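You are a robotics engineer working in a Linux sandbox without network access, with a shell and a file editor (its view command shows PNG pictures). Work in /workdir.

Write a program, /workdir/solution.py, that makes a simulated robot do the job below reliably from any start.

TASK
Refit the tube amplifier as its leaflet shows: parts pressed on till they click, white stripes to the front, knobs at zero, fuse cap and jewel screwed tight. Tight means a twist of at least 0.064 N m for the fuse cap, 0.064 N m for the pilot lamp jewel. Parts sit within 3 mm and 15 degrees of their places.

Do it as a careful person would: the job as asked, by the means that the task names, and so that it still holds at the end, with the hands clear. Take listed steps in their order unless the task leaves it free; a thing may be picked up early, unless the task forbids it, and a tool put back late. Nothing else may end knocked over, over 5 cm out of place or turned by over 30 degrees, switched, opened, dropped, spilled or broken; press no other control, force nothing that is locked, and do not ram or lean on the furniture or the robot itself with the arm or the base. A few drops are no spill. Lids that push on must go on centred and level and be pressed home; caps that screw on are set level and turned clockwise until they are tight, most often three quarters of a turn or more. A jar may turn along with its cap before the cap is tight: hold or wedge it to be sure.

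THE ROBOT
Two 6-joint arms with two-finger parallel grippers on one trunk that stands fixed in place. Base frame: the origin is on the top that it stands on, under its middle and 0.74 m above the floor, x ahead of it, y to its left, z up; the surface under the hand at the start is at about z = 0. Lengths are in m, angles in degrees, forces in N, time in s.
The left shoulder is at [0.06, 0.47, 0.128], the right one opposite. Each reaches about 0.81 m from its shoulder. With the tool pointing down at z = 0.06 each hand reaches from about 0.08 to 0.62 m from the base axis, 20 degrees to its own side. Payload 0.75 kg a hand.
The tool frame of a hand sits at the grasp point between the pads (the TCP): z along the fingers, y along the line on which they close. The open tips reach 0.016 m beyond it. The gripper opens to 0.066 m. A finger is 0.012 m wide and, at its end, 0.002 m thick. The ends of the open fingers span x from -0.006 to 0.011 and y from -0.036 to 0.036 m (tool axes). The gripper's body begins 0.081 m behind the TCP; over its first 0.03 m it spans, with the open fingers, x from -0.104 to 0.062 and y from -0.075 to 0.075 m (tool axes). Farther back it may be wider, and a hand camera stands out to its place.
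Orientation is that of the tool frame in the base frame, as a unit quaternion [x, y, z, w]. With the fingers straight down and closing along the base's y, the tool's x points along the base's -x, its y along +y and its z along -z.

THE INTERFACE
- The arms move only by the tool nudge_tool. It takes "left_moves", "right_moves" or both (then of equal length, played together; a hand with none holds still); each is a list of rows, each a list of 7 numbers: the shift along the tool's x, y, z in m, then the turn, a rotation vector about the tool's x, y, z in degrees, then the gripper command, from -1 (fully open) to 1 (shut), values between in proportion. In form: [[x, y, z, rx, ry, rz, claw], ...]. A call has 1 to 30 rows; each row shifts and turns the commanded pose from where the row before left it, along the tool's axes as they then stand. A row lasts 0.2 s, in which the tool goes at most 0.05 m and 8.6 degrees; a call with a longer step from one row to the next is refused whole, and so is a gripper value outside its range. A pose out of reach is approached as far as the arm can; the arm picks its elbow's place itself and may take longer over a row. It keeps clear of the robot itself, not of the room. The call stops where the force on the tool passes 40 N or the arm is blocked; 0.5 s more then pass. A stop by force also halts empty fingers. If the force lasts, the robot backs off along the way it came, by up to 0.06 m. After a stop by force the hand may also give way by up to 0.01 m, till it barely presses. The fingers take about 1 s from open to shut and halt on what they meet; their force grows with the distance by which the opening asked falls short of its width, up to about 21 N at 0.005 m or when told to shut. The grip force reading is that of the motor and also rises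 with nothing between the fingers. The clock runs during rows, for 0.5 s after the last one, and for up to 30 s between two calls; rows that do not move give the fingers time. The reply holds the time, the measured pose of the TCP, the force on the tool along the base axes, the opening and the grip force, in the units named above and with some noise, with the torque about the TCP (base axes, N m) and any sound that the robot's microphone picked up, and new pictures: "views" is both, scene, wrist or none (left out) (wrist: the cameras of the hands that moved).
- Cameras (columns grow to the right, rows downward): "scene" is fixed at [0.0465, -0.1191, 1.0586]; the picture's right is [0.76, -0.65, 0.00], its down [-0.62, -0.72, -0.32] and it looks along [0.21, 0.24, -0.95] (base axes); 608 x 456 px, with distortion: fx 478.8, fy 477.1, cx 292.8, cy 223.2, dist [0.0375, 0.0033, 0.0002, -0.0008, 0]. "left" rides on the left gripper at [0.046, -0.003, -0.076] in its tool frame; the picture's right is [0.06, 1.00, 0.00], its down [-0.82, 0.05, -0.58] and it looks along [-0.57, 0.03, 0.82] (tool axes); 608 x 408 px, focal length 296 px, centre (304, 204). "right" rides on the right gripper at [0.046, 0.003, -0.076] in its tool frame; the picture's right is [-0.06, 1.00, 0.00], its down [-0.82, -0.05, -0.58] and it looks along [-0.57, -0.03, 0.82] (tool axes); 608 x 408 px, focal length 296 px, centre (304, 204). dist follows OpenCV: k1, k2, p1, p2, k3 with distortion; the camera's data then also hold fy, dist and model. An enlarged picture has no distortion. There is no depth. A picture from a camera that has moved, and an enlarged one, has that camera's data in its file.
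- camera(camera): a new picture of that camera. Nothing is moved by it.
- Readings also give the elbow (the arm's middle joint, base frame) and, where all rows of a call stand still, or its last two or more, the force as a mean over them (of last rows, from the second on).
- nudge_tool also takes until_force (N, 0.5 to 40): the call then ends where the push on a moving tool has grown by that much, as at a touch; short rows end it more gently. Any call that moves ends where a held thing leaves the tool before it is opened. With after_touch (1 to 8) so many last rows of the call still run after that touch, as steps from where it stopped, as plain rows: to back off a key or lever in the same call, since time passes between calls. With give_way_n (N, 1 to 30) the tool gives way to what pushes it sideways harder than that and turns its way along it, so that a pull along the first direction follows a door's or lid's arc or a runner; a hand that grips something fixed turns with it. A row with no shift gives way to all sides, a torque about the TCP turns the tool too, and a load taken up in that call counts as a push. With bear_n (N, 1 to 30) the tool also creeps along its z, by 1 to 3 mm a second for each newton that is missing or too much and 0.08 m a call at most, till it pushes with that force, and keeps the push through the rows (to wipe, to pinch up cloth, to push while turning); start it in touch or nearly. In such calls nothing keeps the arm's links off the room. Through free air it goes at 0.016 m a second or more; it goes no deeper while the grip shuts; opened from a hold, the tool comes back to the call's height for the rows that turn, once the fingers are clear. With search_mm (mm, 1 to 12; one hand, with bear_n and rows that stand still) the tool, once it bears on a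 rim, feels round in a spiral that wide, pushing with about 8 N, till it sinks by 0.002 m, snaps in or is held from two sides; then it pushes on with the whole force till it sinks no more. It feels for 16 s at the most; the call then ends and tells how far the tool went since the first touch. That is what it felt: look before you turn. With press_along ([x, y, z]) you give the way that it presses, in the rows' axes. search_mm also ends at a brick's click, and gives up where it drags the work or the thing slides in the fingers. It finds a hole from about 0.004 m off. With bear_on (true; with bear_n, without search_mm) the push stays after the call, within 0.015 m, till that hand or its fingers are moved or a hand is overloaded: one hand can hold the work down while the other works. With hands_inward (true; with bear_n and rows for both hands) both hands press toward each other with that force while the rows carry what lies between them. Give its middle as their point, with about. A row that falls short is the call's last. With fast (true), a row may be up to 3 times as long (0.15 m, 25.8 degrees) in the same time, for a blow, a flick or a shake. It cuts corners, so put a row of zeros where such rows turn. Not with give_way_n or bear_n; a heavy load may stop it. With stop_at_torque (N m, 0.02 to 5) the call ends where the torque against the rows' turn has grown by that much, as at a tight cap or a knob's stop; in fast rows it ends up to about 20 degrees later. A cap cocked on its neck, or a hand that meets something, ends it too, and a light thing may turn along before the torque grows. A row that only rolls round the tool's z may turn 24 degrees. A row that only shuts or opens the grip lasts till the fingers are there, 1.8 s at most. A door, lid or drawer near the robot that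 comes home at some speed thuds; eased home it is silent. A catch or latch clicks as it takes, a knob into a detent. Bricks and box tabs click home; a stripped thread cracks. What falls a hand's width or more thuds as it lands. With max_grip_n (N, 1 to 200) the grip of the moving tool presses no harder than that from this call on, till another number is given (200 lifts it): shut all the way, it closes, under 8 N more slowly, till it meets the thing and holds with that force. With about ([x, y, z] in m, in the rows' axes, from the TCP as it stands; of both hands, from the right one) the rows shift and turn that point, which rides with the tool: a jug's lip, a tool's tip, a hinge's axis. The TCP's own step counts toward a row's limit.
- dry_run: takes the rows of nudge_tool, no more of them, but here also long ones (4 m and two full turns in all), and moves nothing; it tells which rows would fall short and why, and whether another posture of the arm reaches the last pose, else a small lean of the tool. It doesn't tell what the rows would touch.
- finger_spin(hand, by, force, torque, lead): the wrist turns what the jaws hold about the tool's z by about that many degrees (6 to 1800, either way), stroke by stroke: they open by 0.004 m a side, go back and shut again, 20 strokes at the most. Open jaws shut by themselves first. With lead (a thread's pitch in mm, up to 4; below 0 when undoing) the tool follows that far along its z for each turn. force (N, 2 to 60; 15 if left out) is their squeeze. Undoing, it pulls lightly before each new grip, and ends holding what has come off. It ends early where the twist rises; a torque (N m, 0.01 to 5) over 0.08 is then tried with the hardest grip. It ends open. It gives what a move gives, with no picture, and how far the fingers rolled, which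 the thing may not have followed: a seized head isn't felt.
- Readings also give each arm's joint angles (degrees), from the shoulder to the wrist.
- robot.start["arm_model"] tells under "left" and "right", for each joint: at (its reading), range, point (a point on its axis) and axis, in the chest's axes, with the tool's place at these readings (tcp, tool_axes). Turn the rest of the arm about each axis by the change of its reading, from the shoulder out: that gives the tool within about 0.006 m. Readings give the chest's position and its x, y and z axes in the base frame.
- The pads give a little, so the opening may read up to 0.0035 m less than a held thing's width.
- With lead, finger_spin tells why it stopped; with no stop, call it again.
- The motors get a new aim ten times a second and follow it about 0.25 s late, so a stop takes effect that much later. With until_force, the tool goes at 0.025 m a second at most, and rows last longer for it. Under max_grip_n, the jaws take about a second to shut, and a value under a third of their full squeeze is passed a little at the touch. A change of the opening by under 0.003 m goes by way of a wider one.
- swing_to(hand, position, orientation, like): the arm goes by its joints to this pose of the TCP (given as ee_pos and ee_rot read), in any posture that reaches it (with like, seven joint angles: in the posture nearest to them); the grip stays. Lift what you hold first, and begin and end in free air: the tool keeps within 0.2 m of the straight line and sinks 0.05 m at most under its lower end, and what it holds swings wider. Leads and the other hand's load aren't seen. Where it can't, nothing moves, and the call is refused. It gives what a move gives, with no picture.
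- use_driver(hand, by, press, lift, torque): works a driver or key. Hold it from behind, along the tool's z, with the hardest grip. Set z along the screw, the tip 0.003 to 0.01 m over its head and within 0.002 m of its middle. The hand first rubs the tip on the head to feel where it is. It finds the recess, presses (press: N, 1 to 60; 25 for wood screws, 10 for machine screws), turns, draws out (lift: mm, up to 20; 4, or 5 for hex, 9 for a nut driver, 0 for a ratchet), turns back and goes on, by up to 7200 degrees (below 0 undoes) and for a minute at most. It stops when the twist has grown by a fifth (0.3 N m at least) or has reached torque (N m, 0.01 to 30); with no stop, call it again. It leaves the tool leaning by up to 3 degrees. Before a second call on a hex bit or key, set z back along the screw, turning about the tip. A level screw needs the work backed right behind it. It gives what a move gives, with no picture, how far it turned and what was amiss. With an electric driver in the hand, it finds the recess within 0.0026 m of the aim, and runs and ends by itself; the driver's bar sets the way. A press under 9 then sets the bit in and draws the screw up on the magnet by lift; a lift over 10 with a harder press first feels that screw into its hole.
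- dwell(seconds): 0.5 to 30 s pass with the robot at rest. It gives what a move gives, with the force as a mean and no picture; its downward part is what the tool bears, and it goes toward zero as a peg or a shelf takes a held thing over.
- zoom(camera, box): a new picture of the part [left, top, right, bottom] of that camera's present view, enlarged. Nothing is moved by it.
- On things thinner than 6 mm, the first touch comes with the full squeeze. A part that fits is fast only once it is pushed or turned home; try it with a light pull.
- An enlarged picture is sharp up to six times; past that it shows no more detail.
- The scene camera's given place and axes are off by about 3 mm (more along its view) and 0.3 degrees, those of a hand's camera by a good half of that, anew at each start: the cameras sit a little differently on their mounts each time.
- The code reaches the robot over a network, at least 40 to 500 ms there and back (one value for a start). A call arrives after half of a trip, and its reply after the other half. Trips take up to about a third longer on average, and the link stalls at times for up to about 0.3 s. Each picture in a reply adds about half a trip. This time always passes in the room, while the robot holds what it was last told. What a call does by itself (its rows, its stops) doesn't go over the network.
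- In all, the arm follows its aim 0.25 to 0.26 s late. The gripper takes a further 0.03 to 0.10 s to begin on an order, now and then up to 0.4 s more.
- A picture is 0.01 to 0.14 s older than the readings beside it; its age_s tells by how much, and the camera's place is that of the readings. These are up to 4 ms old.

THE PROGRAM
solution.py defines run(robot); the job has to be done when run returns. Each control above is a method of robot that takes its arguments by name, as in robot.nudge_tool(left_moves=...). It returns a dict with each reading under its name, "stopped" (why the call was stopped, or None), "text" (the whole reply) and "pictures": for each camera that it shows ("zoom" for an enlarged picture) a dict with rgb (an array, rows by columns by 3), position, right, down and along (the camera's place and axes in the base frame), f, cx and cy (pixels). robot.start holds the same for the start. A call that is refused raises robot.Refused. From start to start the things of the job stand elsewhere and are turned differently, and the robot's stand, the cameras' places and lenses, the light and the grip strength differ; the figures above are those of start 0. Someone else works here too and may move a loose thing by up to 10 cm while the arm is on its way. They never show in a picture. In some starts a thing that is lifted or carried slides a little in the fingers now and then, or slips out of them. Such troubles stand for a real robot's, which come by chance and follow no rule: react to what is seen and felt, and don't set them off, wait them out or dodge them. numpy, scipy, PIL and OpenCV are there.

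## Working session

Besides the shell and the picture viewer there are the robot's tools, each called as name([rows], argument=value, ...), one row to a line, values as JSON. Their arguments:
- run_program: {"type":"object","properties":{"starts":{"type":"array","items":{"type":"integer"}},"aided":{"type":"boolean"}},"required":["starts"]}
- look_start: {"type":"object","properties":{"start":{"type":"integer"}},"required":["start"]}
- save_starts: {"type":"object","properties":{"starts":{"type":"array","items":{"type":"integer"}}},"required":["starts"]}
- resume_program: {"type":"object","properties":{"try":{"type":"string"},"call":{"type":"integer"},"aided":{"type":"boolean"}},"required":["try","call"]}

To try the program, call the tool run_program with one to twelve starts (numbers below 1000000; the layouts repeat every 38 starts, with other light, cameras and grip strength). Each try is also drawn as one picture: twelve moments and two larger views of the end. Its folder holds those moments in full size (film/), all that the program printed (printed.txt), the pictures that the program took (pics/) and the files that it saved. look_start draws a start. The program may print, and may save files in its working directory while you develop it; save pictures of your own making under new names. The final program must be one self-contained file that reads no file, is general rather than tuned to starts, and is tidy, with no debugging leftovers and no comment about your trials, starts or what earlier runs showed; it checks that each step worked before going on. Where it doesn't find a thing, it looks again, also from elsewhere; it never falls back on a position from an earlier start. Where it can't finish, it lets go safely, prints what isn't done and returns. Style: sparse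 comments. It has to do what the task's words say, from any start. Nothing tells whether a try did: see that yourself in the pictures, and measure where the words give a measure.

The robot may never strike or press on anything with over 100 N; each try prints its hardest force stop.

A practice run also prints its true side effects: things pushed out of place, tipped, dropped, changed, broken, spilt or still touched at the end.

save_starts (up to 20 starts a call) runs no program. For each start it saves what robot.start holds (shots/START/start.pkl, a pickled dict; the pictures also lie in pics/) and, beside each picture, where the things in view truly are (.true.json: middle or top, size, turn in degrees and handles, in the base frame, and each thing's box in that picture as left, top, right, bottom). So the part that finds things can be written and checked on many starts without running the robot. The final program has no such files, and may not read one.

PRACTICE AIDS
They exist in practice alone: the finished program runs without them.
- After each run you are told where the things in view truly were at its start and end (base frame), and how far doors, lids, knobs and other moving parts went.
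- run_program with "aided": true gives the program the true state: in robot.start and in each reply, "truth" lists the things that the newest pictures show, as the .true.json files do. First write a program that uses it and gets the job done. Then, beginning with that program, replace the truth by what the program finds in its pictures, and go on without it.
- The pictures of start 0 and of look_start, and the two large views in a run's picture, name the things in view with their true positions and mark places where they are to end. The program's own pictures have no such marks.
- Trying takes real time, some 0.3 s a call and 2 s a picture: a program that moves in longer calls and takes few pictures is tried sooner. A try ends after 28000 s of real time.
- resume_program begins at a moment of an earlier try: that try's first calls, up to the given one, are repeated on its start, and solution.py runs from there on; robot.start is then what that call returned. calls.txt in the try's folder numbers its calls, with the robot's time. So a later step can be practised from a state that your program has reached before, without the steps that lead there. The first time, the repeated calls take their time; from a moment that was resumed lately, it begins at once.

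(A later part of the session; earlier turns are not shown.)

```bash
cd /workdir && cat tmp/common.py tmp/e.py tools/surv.py tools/mk.sh tools/dev.sh tmp/t.py tmp/t2.py
```

```text
def aimat(arm,target,yaw,pitch,dist,slant):
    R=downward(rad(yaw),rad(pitch));eye=target-dist*rz(rad(yaw))@[np.sin(rad(slant)),0,-np.cos(rad(slant))]
    return pose(R,eye-R@arm.mount[:3,3])
def ball(arm,p,r):
    c=apply(inv(arm.tool()@arm.eye()),p);return c+r*np.r_[np.eye(3),-np.eye(3)]
def load_cell(c,f,resume=False):
    c.chassis,A,S=pickle.load(open(f,'rb'))
    for a,x in zip(c.arms,A):
        a.errors,a.mount=x[:2]
        if resume: a.aim,a.claw,a.bias=x[2:5]
    c.sightings=[(c.arms[s[0]],)+s[1:] for s in S]

DATA=[]
def state(a,tag,T=None):
    r=a.reply;g=lambda k:np.array(r[a.side+'_'+k])
    DATA.append((tag,a.sign,a.q.copy(),a.nearest(a.aim,a.q),g('wrist_force'),g('torque'),a.width))
    extra=[l for l in r['text'].split('\n') if not any(l.startswith(k) for k in ('t:','left_','right_','chest','left joints','right joints'))]
    log(tag,'t%.1f'%r['t'],'p',a.tool()[:3,3]*1000,'' if T is None else 'err %s %s'%(deg(gap(a.tool(),T)[:3]),gap(a.tool(),T)[3:]*1000),'F',g('wrist_force'),'w%.1f'%(a.width*1000),g('gripper_force'),r['stopped'] or '',' '.join(extra)[:300])

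def resumed(robot,d):
    if 'left' not in robot.start.get('pictures',{}) or 'right' not in robot.start['pictures']:
        pics={k:robot.camera(camera=k)['pictures'][k] for k in ('left','right')}
        st=robot.dwell(seconds=.5);st['pictures']=pics;robot.start=st
    c=Cell(robot);load_cell(c,'/workdir/runs/%s/cell.pkl'%d,True);return c

XYZ=np.c_[np.zeros((3,3)),np.diag([.004,.004,.002])]
def closeup(a,kind,P,tag):
    sh=SHAPES[kind];X=apply(P,[[x,y,z] for x in(-1,1) for y in(-1,1) for z in(0,1)]*np.array([sh.radius+.004,sh.radius+.004,sh.height]))
    v=a.zoom(X,.3);keep(tag,v,P=P,H=a.tool(),kind=kind);return v
def pick(c,a,kind,p,yaw,hg,tag,pitch=0,mark=False,off=.0015):
    sh=SHAPES[kind];P=pose(p=p);rack=p[2]>.003 and kind!='shield';S=RACKED.get(kind,sh) if rack else sh
    grasp=lambda P:pose(downward(rad(yaw),rad(pitch)),P[:3,3]+[0,0,hg])@pose(p=[-off,0,0])
    T=grasp(P);a.follow([a.joints(pose(T[:3,:3],[*T[:2,3],.2]))]);a.grip(2*sh.radius+.014)
    V=[]
    for i,h in enumerate((.06,.0)):
        a.line(moved(grasp(P),[0,0,sh.height-hg+.022+h]),.02,rest=2);V.append(closeup(a,kind,P,tag+'_look%d'%i))
        P,s=fit(V,S,P,XYZ,'rack' if rack else 'bench',.019-p[2] if rack else 0);log(tag,'fit',P[:3,3]*1000,s)
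    if mark: P,s=find_mark(V,kind,P);log('mark',deg(np.arctan2(P[1,0],P[0,0])),s)
    T=grasp(P);a.line(T,.006,rest=1);state(a,'down',T);a.settle(T,np.zeros(3),.001);state(a,'settled',T)
    G=inv(a.tool())@P;a.grip(0);state(a,'grip',T)
    a.line(moved(a.tool(),[0,0,.025]),.004,rest=1);state(a,'lift')
    a.line(pose(T[:3,:3],[*T[:2,3],.14+hg]),.02,rest=1)
    return inhand(a,kind,G,tag+'_lift')
def inhand(a,kind,G,tag):
    H=a.tool();P=H@G;v=closeup(a,kind,P,tag);x,y,z=H[:3,:3].T;arm=P[:3,3]-H[:3,3]
    ax=[np.r_[0,0,0,x*.002],np.r_[0,0,0,y*.001],np.r_[0,0,0,z*.003],np.r_[y,np.cross(y,arm)]*.05]
    Q,s=fit([v],SHAPES[kind],P,ax);G2=inv(H)@Q;log(tag,'inhand',G2[:3,3]*1000,'d',gap(G2,G)*[57.3,57.3,57.3,1e3,1e3,1e3],s);return G2
def trimmed(a,T,tip,hold,dead=.0003):
    q=a.joints(T,-rad(2));goal=apply(T,tip);q[hold]=a.q[hold]
    for _ in range(2):
        miss,J=jacobian(lambda x:apply(a.tool(x),tip)-goal,q);q[3:5]-=np.linalg.lstsq(J[:2,3:5],miss[:2],rcond=None)[0]
    for j in(3,4,5):
        if abs(q[j]-a.q[j])*.25<dead:q[j]=a.q[j]
    return q
def align(a,T,tip,within):
    for k in range(9):
        miss=apply(a.tool(),tip)-apply(T,tip)
        if norm(miss[:2])<within*(1+k/8) and abs(miss[2])<.002: return k
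        if norm(miss[:2])>.003 or norm(gap(a.tool(),T)[:2])>rad(1.2): a.line(T,.003,rest=1)
        else: a.follow([trimmed(a,T,tip,[0] if abs(miss[2])>.002 else [0,1,2],.6*within)],.003,rest=1)
    return 9
def reach(a,T,z):
    for p in range(0,60,5):
        n=unit(np.r_[T[:2,3]-shoulder(a.sign)[:2],0]);q=a.joints(pose(turn(np.cross(n,UP)*rad(p))@T[:3,:3],[*T[:2,3],z]))
        if q is not None: return q
def hover(c,a,kind,G,S,tag,h=.003):
    T=S@inv(G);a.follow([reach(a,T,max(.2,T[2,3]+.08))]);a.follow([reach(a,T,T[2,3]+.04)],.02)
    a.line(moved(T,[0,0,.012]),.015,rest=2);state(a,'hover',moved(T,[0,0,.012]))
    v=a.look();keep(tag+'_wide',v);Tc=c.sight(a,v)
    if Tc is not None:
        D=v.T@inv(c.chassis@Tc);log('pnp shift',(apply(D,S[:3,3])-S[:3,3])*1000);S=D@S
    G=inhand(a,kind,G,tag+'_hover');T=S@inv(G)
    a.line(moved(T,[0,0,h]),.003,rest=1)
    k=align(a,moved(T,[0,0,h]),G[:3,3],.0004);log('align',k,tipat(a,G,S))
    return G,S
def tipat(a,G,S): return (apply(a.tool(),G[:3,3])-S[:3,3])*1000
def plunge(a,G,S,depth,step=.003,**k):
    T=a.tool();a.line(moved(T,[0,0,-depth-tipat(a,G,S)[2]/1000]),step,rest=1,free=False,**k);state(a,'plunge %.0f tip %s'%(depth*1000,tipat(a,G,S)))
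    return a.reply['text']
def capture(a,kind,G,S,tag,offs,depth=.007):
    for i,r in enumerate(offs):
        d=rz(i*2.1)@[r/1000,0,0];T=moved(S@inv(G),d+[0,0,.003])
        a.line(moved(T,[0,0,.006]),.004);a.line(T,.003,rest=1);align(a,T,G[:3,3],.0004);t=tipat(a,G,S);log('-- offset %.1f'%norm(t[:2]),t)
        plunge(a,G,S,depth)
        a.line(moved(a.tool(),[0,0,.012]),.004,rest=1,free=False);state(a,'up');G=inhand(a,kind,G,tag+'_c%d'%i)
    T=moved(S@inv(G),[0,0,.003]);a.line(moved(T,[0,0,.006]),.004);a.line(T,.003,rest=1);align(a,T,G[:3,3],.0004);log('final',tipat(a,G,S))
    return G
def seat(a,G,S,depths,pushes=(5,10,15,20,25)):
    for d in depths:
        if 'heard' in plunge(a,G,S,d): return
    for f in pushes:
        a.line(moved(a.tool(),[0,0,-.001]),.003,rest=2,free=False,push=f);state(a,'push %d tip %s'%(f,tipat(a,G,S)))
        if 'heard' in a.reply['text']: return
def relax(a):
    a.send(a.between(a.nearest(a.aim,a.q),a.q+a.bias-a.droop(a.q),.004))
def leave(a,kind,tag,up=.06):
    keep(tag+'_in',a.look());relax(a);state(a,'relax');a.grip(2*SHAPES[kind].radius+.012);state(a,'open');a.line(moved(a.tool(),[0,0,up]),.01,rest=1);keep(tag+'_out',a.look())
    a.follow([reach(a,a.tool(),.22)])
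def run(robot):
    t0=time.process_time();c=Cell(robot);V=[];sight=c.sight
    def spy(arm,view,rough=False):
        T=sight(arm,view,rough);V.append((arm,view,'learn' if rough else 'ring',T is not None));return T
    c.sight=spy
    c.learn();log('learn',len(c.sightings),c.chassis[:2,3],deg(np.arctan2(c.chassis[1,0],c.chassis[0,0])),time.process_time()-t0)
    for a,Y in zip(c.arms,((.38,.17),(-.28,-.07))):
        for j,y in enumerate(Y):
            for x in (.13,.22,.31,.4,.5,.6)[::1-2*j]:
                q=a.vantage(np.array([x,y,0]),rad(25*j)*a.sign)
                if q is None: log('no reach',a.side,x,y);continue
                if not a.follow([q],rest=3): log('stopped',a.side,x,y,a.reply['stopped'])
                c.sight(a,a.look())
        a.follow([rad([-50,-45,105,0,85,0])])
    c.calibrate();log('all',len(c.sightings),time.process_time()-t0)
    out=[dict(rgb=cv2.imencode('.png',v.rgb)[1],K=v.K,T=a.tool(v.q)@a.eye(),q=v.q,side=a.side,tag=tag,pnp=ok) for a,v,tag,ok in V]
    S=reported(robot.start['pictures']['scene'])
    def tile(X,tag):
        z=enlarge(robot,'scene',S,X,0);v=View(z,reported(z))
        out.append(dict(rgb=cv2.imencode('.png',v.rgb)[1],K=v.K,T=v.T,q=None,side='scene',tag=tag,pnp=False))
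    tile(apply(c.chassis,corners([-.095,-.15,0],[.095,.15,0])),'deck')
    for x in (.06,.27,.48):
        for y in (-.38,-.07,.24): tile(corners([x,y,0],[x+.21,y+.31,.05]),'tile')
    pickle.dump(dict(chassis=c.chassis,views=out,errors=[a.errors for a in c.arms],mounts=[a.mount for a in c.arms]),open('survey.pkl','wb'));save_cell(c)
import sys,glob; sys.path.insert(0,'/workdir/tools')
from vis import *
from layouts import things
def survey(s,run='*'):
    f=sorted(glob.glob(f'/workdir/runs/{run}_start{s}/survey.pkl'))[-1];d=pickle.load(open(f,'rb'));V=[]
    for x in d['views']:
        K=x['K'];v=View(dict(rgb=cv2.imdecode(x['rgb'],1),f=K[0,0],cx=K[0,2]+.5,cy=K[1,2]+.5),x['T'],x['q']);v.side,v.tag=x['side'],x['tag'];V.append(v)
    d['views']=V;d['dir']=f.rsplit('/',1)[0];return d
def ortho(v,z=0,s=1.,xr=(0,720),yr=(-450,620)):
    xs=np.arange(xr[1],xr[0],-1/s);ys=np.arange(yr[1],yr[0],-1/s)
    X=np.stack(np.broadcast_arrays(xs[:,None]/1000,ys[None]/1000,z),-1);U=v.project(X).astype(np.float32)
    return cv2.remap(v.rgb,U[...,0],U[...,1],cv2.INTER_LINEAR),v.inside(U)
def mosaic(V,**k):
    out=None
    for v in V:
        im,m=ortho(v,**k)
        if out is None: out=np.zeros_like(im)
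        out[m]=im[m]
    return out
SUR=[38,39,40,41,42,43,44,45,46,47,48,49,1,13,16,23]
PRINT=Print()
def prepared(s,run='*'):
    d=survey(s,run);V=d['views'];C=d['chassis']
    for v in V:
        if v.side!='scene':
            k=0 if v.side=='left' else 1;H=v.T@inv(shifted(d['mounts'][k],d['errors'][k][6:12]))
            for sd in(-1,1): v.cover(apply(H,finger(.066,sd)))
    deck=[v for v in V if v.tag=='deck'][0];f=PRINT.locate(deck,inv(C)@deck.T,doubt=[.006,.004]) or PRINT.locate(deck,inv(C)@deck.T,True,doubt=[.006,.004])
    d['ok']=f is not None
    if f:
        D=C@f[0]@inv(deck.T);d['D']=gap(C@f[0],deck.T)
        for v in V:
            if v.side=='scene': v.T=D@v.T
    for v in V:
        if v.side=='scene':
            for sg in(-1,1):
                for X in arm_hulls(sg,rad([-50,-45,105,0,85,0])): v.cover(X)
    for sd in('left','right','scene'):
        W=[v for v in V if v.side==sd];h=bench_hue(W)
        for v in W: v.wood=h
    return d
KIND={'tube shield':'shield','filter capacitor':'capacitor','amplifier knob':'knob','pilot bulb':'bulb','fuse cap':'cap','pilot lamp jewel':'jewel','cartridge fuse':'fuse','power tube':'power','rectifier tube':'rectifier','preamp tube':'preamp'}
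def truth(s,kind): return [np.array(t['centre']) for t in things(s%38) if KIND.get(t['name'])==kind]
#!/bin/sh
cd /workdir; cat src/[a-y]*.py src/z_dev.py tmp/common.py > tools/amp.py; cat tools/amp.py ${1:-tmp/e.py} > solution.py; python -c "import ast;ast.parse(open('solution.py').read())"
#!/bin/sh
for d in /workdir/runs/$1*; do echo == $d; grep -v -E '^(up|down|settled|lift|hover|left_|right_|chest|t:|left j|right j)' $d/dev.txt | sed -E 's/ t[0-9.]+ p \[[^]]*\]//' | cut -c1-200; tail -3 $d/printed.txt; done
import sys; sys.path.insert(0,'/workdir/tools')
from surv import *
o=[]
for s in map(int,sys.argv[1:]):
    t0=time.time();d=prepared(s);V=[v for v in d['views'] if v.side!='scene' or d['ok']]
    b=Bench();b.chassis=d['chassis'];b.take_stock(V);pickle.dump((b.chassis,b.rack,b.clutter,[p.__dict__|dict(shape=None,spec=None) for p in b.parts],d['errors']),open('tmp/bench%d.pkl'%s,'wb'))
    txt='%d n=%d minscore '%(s,len(b.parts))+' '.join('%.2f'%min([p.score for p in b.loose(k)]+[9]) for k in('capacitor','shield','knob','jewel','cap','bulb'))+' marks'
    for p in b.parts:
        if p.kind in MARKS:
            T=[t for t in things(s%38) if KIND.get(t['name'])==p.kind and norm(np.array(t['centre'][:2])-p.pose[:2,3])<.02]
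            if T: txt+=' %s%.0f(%.1f)'%(p.kind[0],deg(wrap(p.mark+np.arctan2(p.pose[1,0],p.pose[0,0])-rad(T[0]['yaw']-90))),p.clear)
    print(txt,'%.0fs'%(time.time()-t0));o.append(cv2.applyColorMap(np.uint8(np.sqrt(b.relief().layers[...,0].clip(0,.3)/.3)*255),cv2.COLORMAP_JET))
tile(o,4,'tmp/a%s.png'%sys.argv[1],sc=.55)
import sys,types; sys.path.insert(0,'/workdir/tools')
from surv import *
def bench_of(s):
    b=Bench();b.chassis,b.rack,b.clutter,Ps,E=pickle.load(open('tmp/bench%d.pkl'%s,'rb'))
    for d in Ps:
        p=Part(d['kind'],d['pose']);p.mark,p.hole=d['mark'],d['hole'];b.parts.append(p)
    R=types.SimpleNamespace(start=pickle.load(open('shots/%d/start.pkl'%(s%38),'rb')));A=[Arm(R,'left'),Arm(R,'right')]
    for a,e in zip(A,E): a.errors=e
    return b,A
if __name__=='__main__':
  for s in map(int,sys.argv[1:]):
    t0=time.time();b,A=bench_of(s);txt=str(s)
    for kind,spec in KINDS.items():
        txt+=' |'+kind[:4]
        for k in range(len(spec.places)):
            txt+=' '
            for _ in range(3):
                if not b.loose(kind): break
                m=plan(b,A,b.loose(kind),k);txt+='%s%.0f:%.0f'%(m.arm.side[0].upper(),deg(m.pitch),m.cost);m.part.pose=m.goal;m.part.hole=None;m.part.place=m.place
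                if m.place is not None: break
                txt+='>'
    print(txt,'%.0fs'%(time.time()-t0),flush=True)
```

View /workdir/start0/pics/000_scene.png

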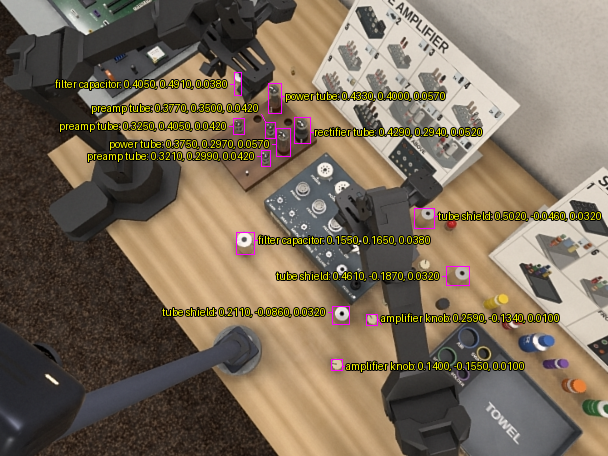

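```bash
cd /workdir && ls runs | tr '\n' ' '; ls runs/024* runs/023* | head -40; ls tmp | tr '\n' ' '; grep -l "def roll" -r . --include=*.py | head
```

```text
002_start1 004_start0 005_start0 006_start0 006_start15 007_start0 008_start15 009_start15 010_start15 011_start15 012_start15 013_start0 013_start15 014_start15 015_start15 016_start15 017_start15 018_start129 018_start167 018_start205 018_start53 018_start91 019_start91 020_start91 021_start91 022_start91 023_start91 024_start91 025_start1 025_start13 025_start16 025_start23 026_start38 026_start39 026_start40 026_start41 026_start42 026_start43 026_start44 026_start45 026_start46 026_start47 026_start48 026_start49 runs/023_start91:
calls.txt
dev.txt
film
film.png
pics
printed.txt
solution.py
stroke0.pkl
stroke0.png
stroke1.pkl
stroke1.png
stroke2.pkl
stroke2.png
stroke3.pkl
stroke3.png
stroke4.pkl
stroke4.png
stroke5.pkl
stroke5.png
stroke6.pkl
stroke6.png
stroke7.pkl
stroke7.png
stroke8.pkl
stroke8.png

runs/024_start91:
calls.txt
dev.txt
f10.pkl
f10.png
f14.pkl
f14.png
f20.pkl
f20.png
f4.pkl
f4.png
f40.pkl
f40.png
a.png a38.png a39.png a46.png a47.png b.png ba.pkl ba.py bench1.pkl bench13.pkl bench16.pkl bench23.pkl bench38.pkl bench39.pkl bench40.pkl bench41.pkl bench42.pkl bench43.pkl bench44.pkl bench45.pkl bench46.pkl bench47.pkl bench48.pkl bench49.pkl c.png circ.py common.py d.png e.py fk1.py fk2.py fr.py g.png k.py loc1.pkl loc1.py m.py m1.py m2.py mosaic0.png mosaic1.png o.py o1 o2 opt.py scene_0.png scene_12.png scene_24.png scene_36.png sfm0.py sfm1.pkl sfm1.py sfm2.py t.py t2.py v.py ./runs/019_start91/solution.py
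./runs/024_start91/solution.py
./runs/023_start91/solution.py
./runs/022_start91/solution.py
./runs/020_start91/solution.py
```

```bash
cd /workdir && grep -h heard runs/018*/dev.txt | head -5 | cut -c1-250; for d in runs/024* ; do echo $d; cut -c1-170 $d/dev.txt | tail -50; done
```

```text
push 5 tip [ -1.48  -0.9  -11.25] t166.9 p [274.71 -15.26  85.93]  F [-2.1  2.5  6.2] w10.8 29.5  heard: snap
plunge 10 tip [ -0.15  -0.24 -10.57] t194.5 p [278.97  30.1   77.29]  F [0.5 0.6 9.3] w19.3 32.9  heard: snap
push 5 tip [  0.2    0.19 -14.11] t186.5 p [332.21  70.16  99.71]  F [-0.8 -0.2  6.9] w19.9 33.7  heard: snap
push 5 tip [ 0.42  0.56 -1.46] t249.2 p [334.35  70.91 136.09]  F [-0.7  0.5  3.9] w18.7 0.5  heard: snap
plunge 13 tip [ -0.14  -1.02 -11.85] t158.7 p [332.94  10.49 115.05]  F [-2.8  1.5  7.7] w33.8 21.0  heard: snap
runs/024_start91
roll 60 did 43.8 lag -15.56 tq -0.12 tip [-2.28 -1.37 -5.99] t493.3 p [276.81 -56.36  94.72]  F [ 0.1 -0.3 -0.2] w21.8 9.4 stopped in row 7 (right hand): the torque grew 
aim vs before [ -31.31  -12.58 -774.98   -0.42   -2.15  -10.45]
grip 4 tq 0.0 t499.4 p [277.21 -56.25  97.56]  F [-1.1 -2.3 -1.1] w22.1 3.5  
roll 2 did 1.1 lag -1.62 tq 0.03 tip [-1.67 -1.26 -3.  ] t501.1 p [277.39 -56.33  97.71]  F [-1.  -1.8 -0.7] w22.1 3.4  
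roll 2 did 2.0 lag -1.65 tq 0.06 tip [-1.38 -1.38 -3.  ] t502.8 p [277.66 -56.45  97.71]  F [ 0.5 -1.5  0.3] w22.3 4.5  
roll 2 did 2.1 lag -1.56 tq 0.12 tip [-1.28 -1.55 -2.97] t504.6 p [277.75 -56.64  97.74]  F [ 1.4 -1.7 -1.3] w22.3 4.2  
grip 7 tq 0.02 t510.9 p [278.07 -56.39  98.86]  F [-0.5 -2.8 -0.2] w23.0 6.5  
roll 2 did 1.4 lag -1.36 tq 0.12 tip [-0.71 -1.34 -1.76] t512.6 p [278.26 -56.45  98.96]  F [-0.6 -2.6 -0.5] w23.0 6.6  
roll 2 did 2.0 lag -1.38 tq 0.08 tip [-0.47 -1.53 -1.81] t514.5 p [278.48 -56.63  98.9 ]  F [-0.8 -2.3 -0.4] w23.0 6.5  
roll 2 did 2.1 lag -1.14 tq 0.06 tip [-0.15 -1.62 -1.57] t516.2 p [278.84 -56.76  99.14]  F [-1.1 -3.9 -0.6] w23.0 6.1  
grip 10 tq 0.03 t522.5 p [278.39 -56.34 100.35]  F [-0.3 -1.5  0.9] w23.0 7.8  
roll 2 did 1.2 lag -1.49 tq 0.09 tip [-0.43 -1.51 -0.44] t524.3 p [278.58 -56.66 100.27]  F [-0.6 -1.8 -0.5] w23.0 7.6  
roll 2 did 2.0 lag -1.52 tq 0.1 tip [-0.1  -1.58 -0.42] t526.1 p [278.88 -56.74 100.29]  F [-1.  -3.9  0.8] w23.0 7.8  
roll 2 did 2.0 lag -1.58 tq 0.1 tip [ 0.09 -1.64 -0.36] t527.8 p [279.03 -56.81 100.35]  F [ 1.5 -1.1 -0.1] w23.0 7.8  
grip 14 tq -0.02 t534.1 p [278.1  -56.45 101.32]  F [ 0.8 -1.5  0.1] w23.0 11.6  
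roll 2 did 0.9 lag -1.85 tq 0.13 tip [-0.89 -1.26  0.52] t535.8 p [278.1  -56.45 101.23]  F [ 0.  -1.5  0.4] w23.0 11.7  
roll 2 did 2.1 lag -1.77 tq 0.13 tip [-0.87 -1.43  0.48] t537.5 p [278.11 -56.62 101.19]  F [-0.6 -1.2  0.2] w23.0 11.5  
roll 2 did 1.9 lag -1.91 tq 0.09 tip [-0.71 -1.55  0.64] t539.2 p [278.26 -56.76 101.35]  F [ 0.2 -3.2  0.9] w23.0 11.9  
grip 20 tq 0.05 t545.3 p [278.36 -56.32 101.93]  F [-0.1 -2.8  1.2] w22.8 17.5  
roll 2 did 0.6 lag -2.01 tq 0.08 tip [-0.68 -1.12  1.13] t547.0 p [278.27 -56.37 101.85]  F [-0.3 -1.5  2.1] w22.8 17.7  
roll 2 did 2.0 lag -1.96 tq 0.11 tip [-0.8  -1.26  1.17] t548.8 p [278.17 -56.52 101.88]  F [-0.4 -3.3  1.5] w22.8 17.7  
roll 2 did 2.2 lag -1.80 tq 0.14 tip [-0.81 -1.32  1.13] t550.4 p [278.13 -56.59 101.85]  F [-0.9 -3.5  1.1] w22.8 17.9  
grip 40 tq -0.02 t556.3 p [277.54 -56.4  102.84]  F [-1.7 -4.7  0.4] w22.6 30.2  
roll 2 did 0.6 lag -2.08 tq 0.17 tip [-1.37 -1.13  2.03] t558.0 p [277.65 -56.4  102.74]  F [-1.5 -3.9  3.3] w22.6 29.8  
roll 2 did 1.7 lag -2.49 tq 0.2 tip [-1.25 -1.29  2.1 ] t559.7 p [277.7  -56.55 102.82]  F [-1.  -3.2  3.1] w22.6 29.7  
roll 2 did 1.6 lag -2.79 tq 0.23 tip [-1.1  -1.39  2.08] t561.4 p [277.87 -56.68 102.8 ]  F [-1.3 -4.6  1. ] w22.6 30.0  
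```

```bash
cd /workdir && for r in 022 023 024; do echo "#### $r"; sed -n '/^def leave/,$p' runs/${r}_start91/solution.py | tail -n +4; done; cut -c1-150 runs/023_start91/dev.txt | grep -E '^roll' | head -30; cat runs/024_start91/printed.txt | tail; tail -5 runs/024_start91/calls.txt | cut -c1-200
```

```text
#### 022
def run(robot):
    c=resumed(robot,'021_start91');L,R=c.arms;a=R;G,S=pickle.load(open('/workdir/runs/021_start91/gs.pkl','rb'))
    a.aim=chain(a.sign,a.q+a.bias-a.droop(a.q))[0]
    def side(tag):
        z=L.zoom(ball(L,apply(c.chassis,on_deck(124,66,24)),.025));keep(tag,z)
    def roll(by,step,say=True,**k):
        q0=a.q[5];A=a.aim;m=int(abs(by)/step+.99);a.send([A@pose(rz(rad(by*i/m))) for i in range(1,m+1)]+[A@pose(rz(rad(by)))]*(0 if k else 2),**k);
        lag=deg(gap(A@pose(rz(rad(by))),a.reading)[2])
        if say: state(a,'roll %d did %.1f lag %.2f tq %s tip %s'%(by,deg(a.q[5]-q0),lag,a.reply['right_torque'][2],tipat(a,G,S)))
    def regrip(back,f):
        a.grip(.033);roll(-back,8,False);a.grip(0,max_grip_n=f)
    a.grip(0,max_grip_n=10)
    for k in range(9):
        A=a.aim;roll(60,8,stop_at_torque=.08);side('stroke%d'%k)
        if a.reply['stopped']:
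            log('aim vs before',gap(a.aim,A)*1000);a.aim=chain(a.sign,a.q+a.bias-a.droop(a.q))[0];a.robot.nudge_tool(right_moves=[[*(inv(a.reading)@a.aim)[:3,3],*deg(rotvec((inv(a.reading)@a.aim)[:3,:3])),0]]);break
        regrip(60,10)
    else: return
    for f in(4,7,10,14,20,40):
        a.grip(.033)
        a.grip(0,max_grip_n=f);state(a,'grip %d tq %s'%(f,a.reply['right_torque'][2]))
        for _ in range(3): roll(2,1)
        side('f%d'%f);a.grip(.033);roll(-6,6,False)
    a.grip(.035,max_grip_n=200);a.line(moved(a.tool(),[0,0,.06]));side('out')
#### 023
def run(robot):
    c=resumed(robot,'021_start91');L,R=c.arms;a=R;G,S=pickle.load(open('/workdir/runs/021_start91/gs.pkl','rb'))
    a.aim=chain(a.sign,a.q+a.bias-a.droop(a.q))[0]
    def side(tag):
        z=L.zoom(ball(L,apply(c.chassis,on_deck(124,66,24)),.025));keep(tag,z)
    def roll(by,step,say=True,**k):
        q0=a.q[5];A=a.aim;m=int(abs(by)/step+.99);a.send([A@pose(rz(rad(by*i/m))) for i in range(1,m+1)]+[A@pose(rz(rad(by)))]*(0 if k else 2),**k);
        lag=deg(gap(A@pose(rz(rad(by))),a.reading)[2])
        if say: state(a,'roll %d did %.1f lag %.2f tq %s tip %s'%(by,deg(a.q[5]-q0),lag,a.reply['right_torque'][2],tipat(a,G,S)))
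    def regrip(back,f):
        a.grip(.033);roll(-back,8,False);a.grip(0,max_grip_n=f)
    a.claw=0;regrip(60,10)
    for k in range(9):
        A=a.aim;roll(60,8,stop_at_torque=.08);side('stroke%d'%k)
        if a.reply['stopped']:
            log('aim vs before',gap(a.aim,A)*1000);a.aim=chain(a.sign,a.q+a.bias-a.droop(a.q))[0];a.robot.nudge_tool(right_moves=[[*(inv(a.reading)@a.aim)[:3,3],*deg(rotvec((inv(a.reading)@a.aim)[:3,:3])),0]]);break
        regrip(60,10)
    else: return
    for f in(4,7,10,14,20,40):
        a.grip(.033)
        a.grip(0,max_grip_n=f);state(a,'grip %d tq %s'%(f,a.reply['right_torque'][2]))
        for _ in range(3): roll(2,1)
        side('f%d'%f);a.grip(.033);roll(-6,6,False)
    a.grip(.035,max_grip_n=200);a.line(moved(a.tool(),[0,0,.06]));side('out')
#### 024
def run(robot):
    c=resumed(robot,'021_start91');L,R=c.arms;a=R;G,S=pickle.load(open('/workdir/runs/021_start91/gs.pkl','rb'))
    a.aim=chain(a.sign,a.q+a.bias-a.droop(a.q))[0]
    def side(tag):
        z=L.zoom(ball(L,apply(c.chassis,on_deck(124,66,24)),.025));keep(tag,z)
    def roll(by,step,say=True,**k):
        q0=a.q[5];A=a.aim;m=int(abs(by)/step+.99);a.send([A@pose(rz(rad(by*i/m))) for i in range(1,m+1)]+[A@pose(rz(rad(by)))]*(0 if k else 2),**k);
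        lag=deg(gap(A@pose(rz(rad(by))),a.reading)[2])
        if say: state(a,'roll %d did %.1f lag %.2f tq %s tip %s'%(by,deg(a.q[5]-q0),lag,a.reply['right_torque'][2],tipat(a,G,S)))
    def regrip(back,f):
        a.grip(.033);roll(-back,8,False);a.grip(0,max_grip_n=f)
    a.claw=0;regrip(60,10)
    for k in range(9):
        A=a.aim;roll(60,8,stop_at_torque=.08);side('stroke%d'%k)
        if a.reply['stopped']:
            log('aim vs before',gap(a.aim,A)*1000);a.aim=chain(a.sign,a.q+a.bias-a.droop(a.q))[0];a.robot.nudge_tool(right_moves=[[*(inv(a.reading)@a.aim)[:3,3],*deg(rotvec((inv(a.reading)@a.aim)[:3,:3])),0]]);break
        regrip(60,10)
    else: return
    for f in(4,7,10,14,20,40):
        a.grip(.033)
        a.grip(0,max_grip_n=f);state(a,'grip %d tq %s'%(f,a.reply['right_torque'][2]))
        for _ in range(3): roll(2,1)
        side('f%d'%f);a.grip(.033);roll(-6,6,False)
    a.grip(.035,max_grip_n=200);a.line(moved(a.tool(),[0,0,.06]));side('out')
roll 60 did 59.4 lag -0.18 tq 0.06 tip [-2.65 -1.37 -6.45] t406.9 p [276.49 -56.5   94.26]  F [-1.6 -4.4 -0.5] w23.5 8.8  
roll 60 did 59.7 lag -0.01 tq -0.02 tip [-2.96 -1.46 -6.29] t416.6 p [276.2  -56.57  94.42]  F [-1.5 -2.8  0. ] w22.1 7.9  
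roll 60 did 59.5 lag 0.08 tq 0.06 tip [-1.3  -2.05 -6.23] t426.4 p [277.8  -57.13  94.48]  F [ 0.1 -1.6  2.7] w21.8 7.6  
roll 60 did 59.5 lag -0.28 tq -0.01 tip [-3.03 -1.21 -5.67] t435.6 p [276.11 -56.27  95.04]  F [-1.3 -3.7  0.6] w23.3 8.4  
roll 60 did 59.8 lag 0.13 tq 0.0 tip [-2.04 -1.63 -6.02] t444.8 p [277.1  -56.74  94.69]  F [-1.3 -4.   3.6] w23.5 8.3  
roll 60 did 59.4 lag -0.25 tq 0.02 tip [-3.5 -1.  -6.1] t454.1 p [275.68 -56.13  94.61]  F [-0.9 -2.1 -0.2] w21.8 8.3  
roll 60 did 60.2 lag 0.55 tq 0.01 tip [-2.14 -1.51 -5.92] t463.7 p [276.95 -56.61  94.79]  F [-1.  -1.3  2.8] w22.6 8.1  
roll 60 did 59.3 lag -0.27 tq 0.01 tip [-2.75 -1.34 -6.28] t473.0 p [276.4  -56.47  94.43]  F [-1.6 -3.5 -0.6] w23.5 8.1  
roll 60 did 59.6 lag -0.01 tq 0.06 tip [-2.94 -1.11 -5.93] t482.1 p [276.18 -56.22  94.78]  F [-2.2 -3.2 -0.1] w23.0 9.2  
327 563.6 s nudge_tool
328 565.1 s nudge_tool
329 566.2 s nudge_tool
330 569.1 s nudge_tool
331 569.5 s zoom
```

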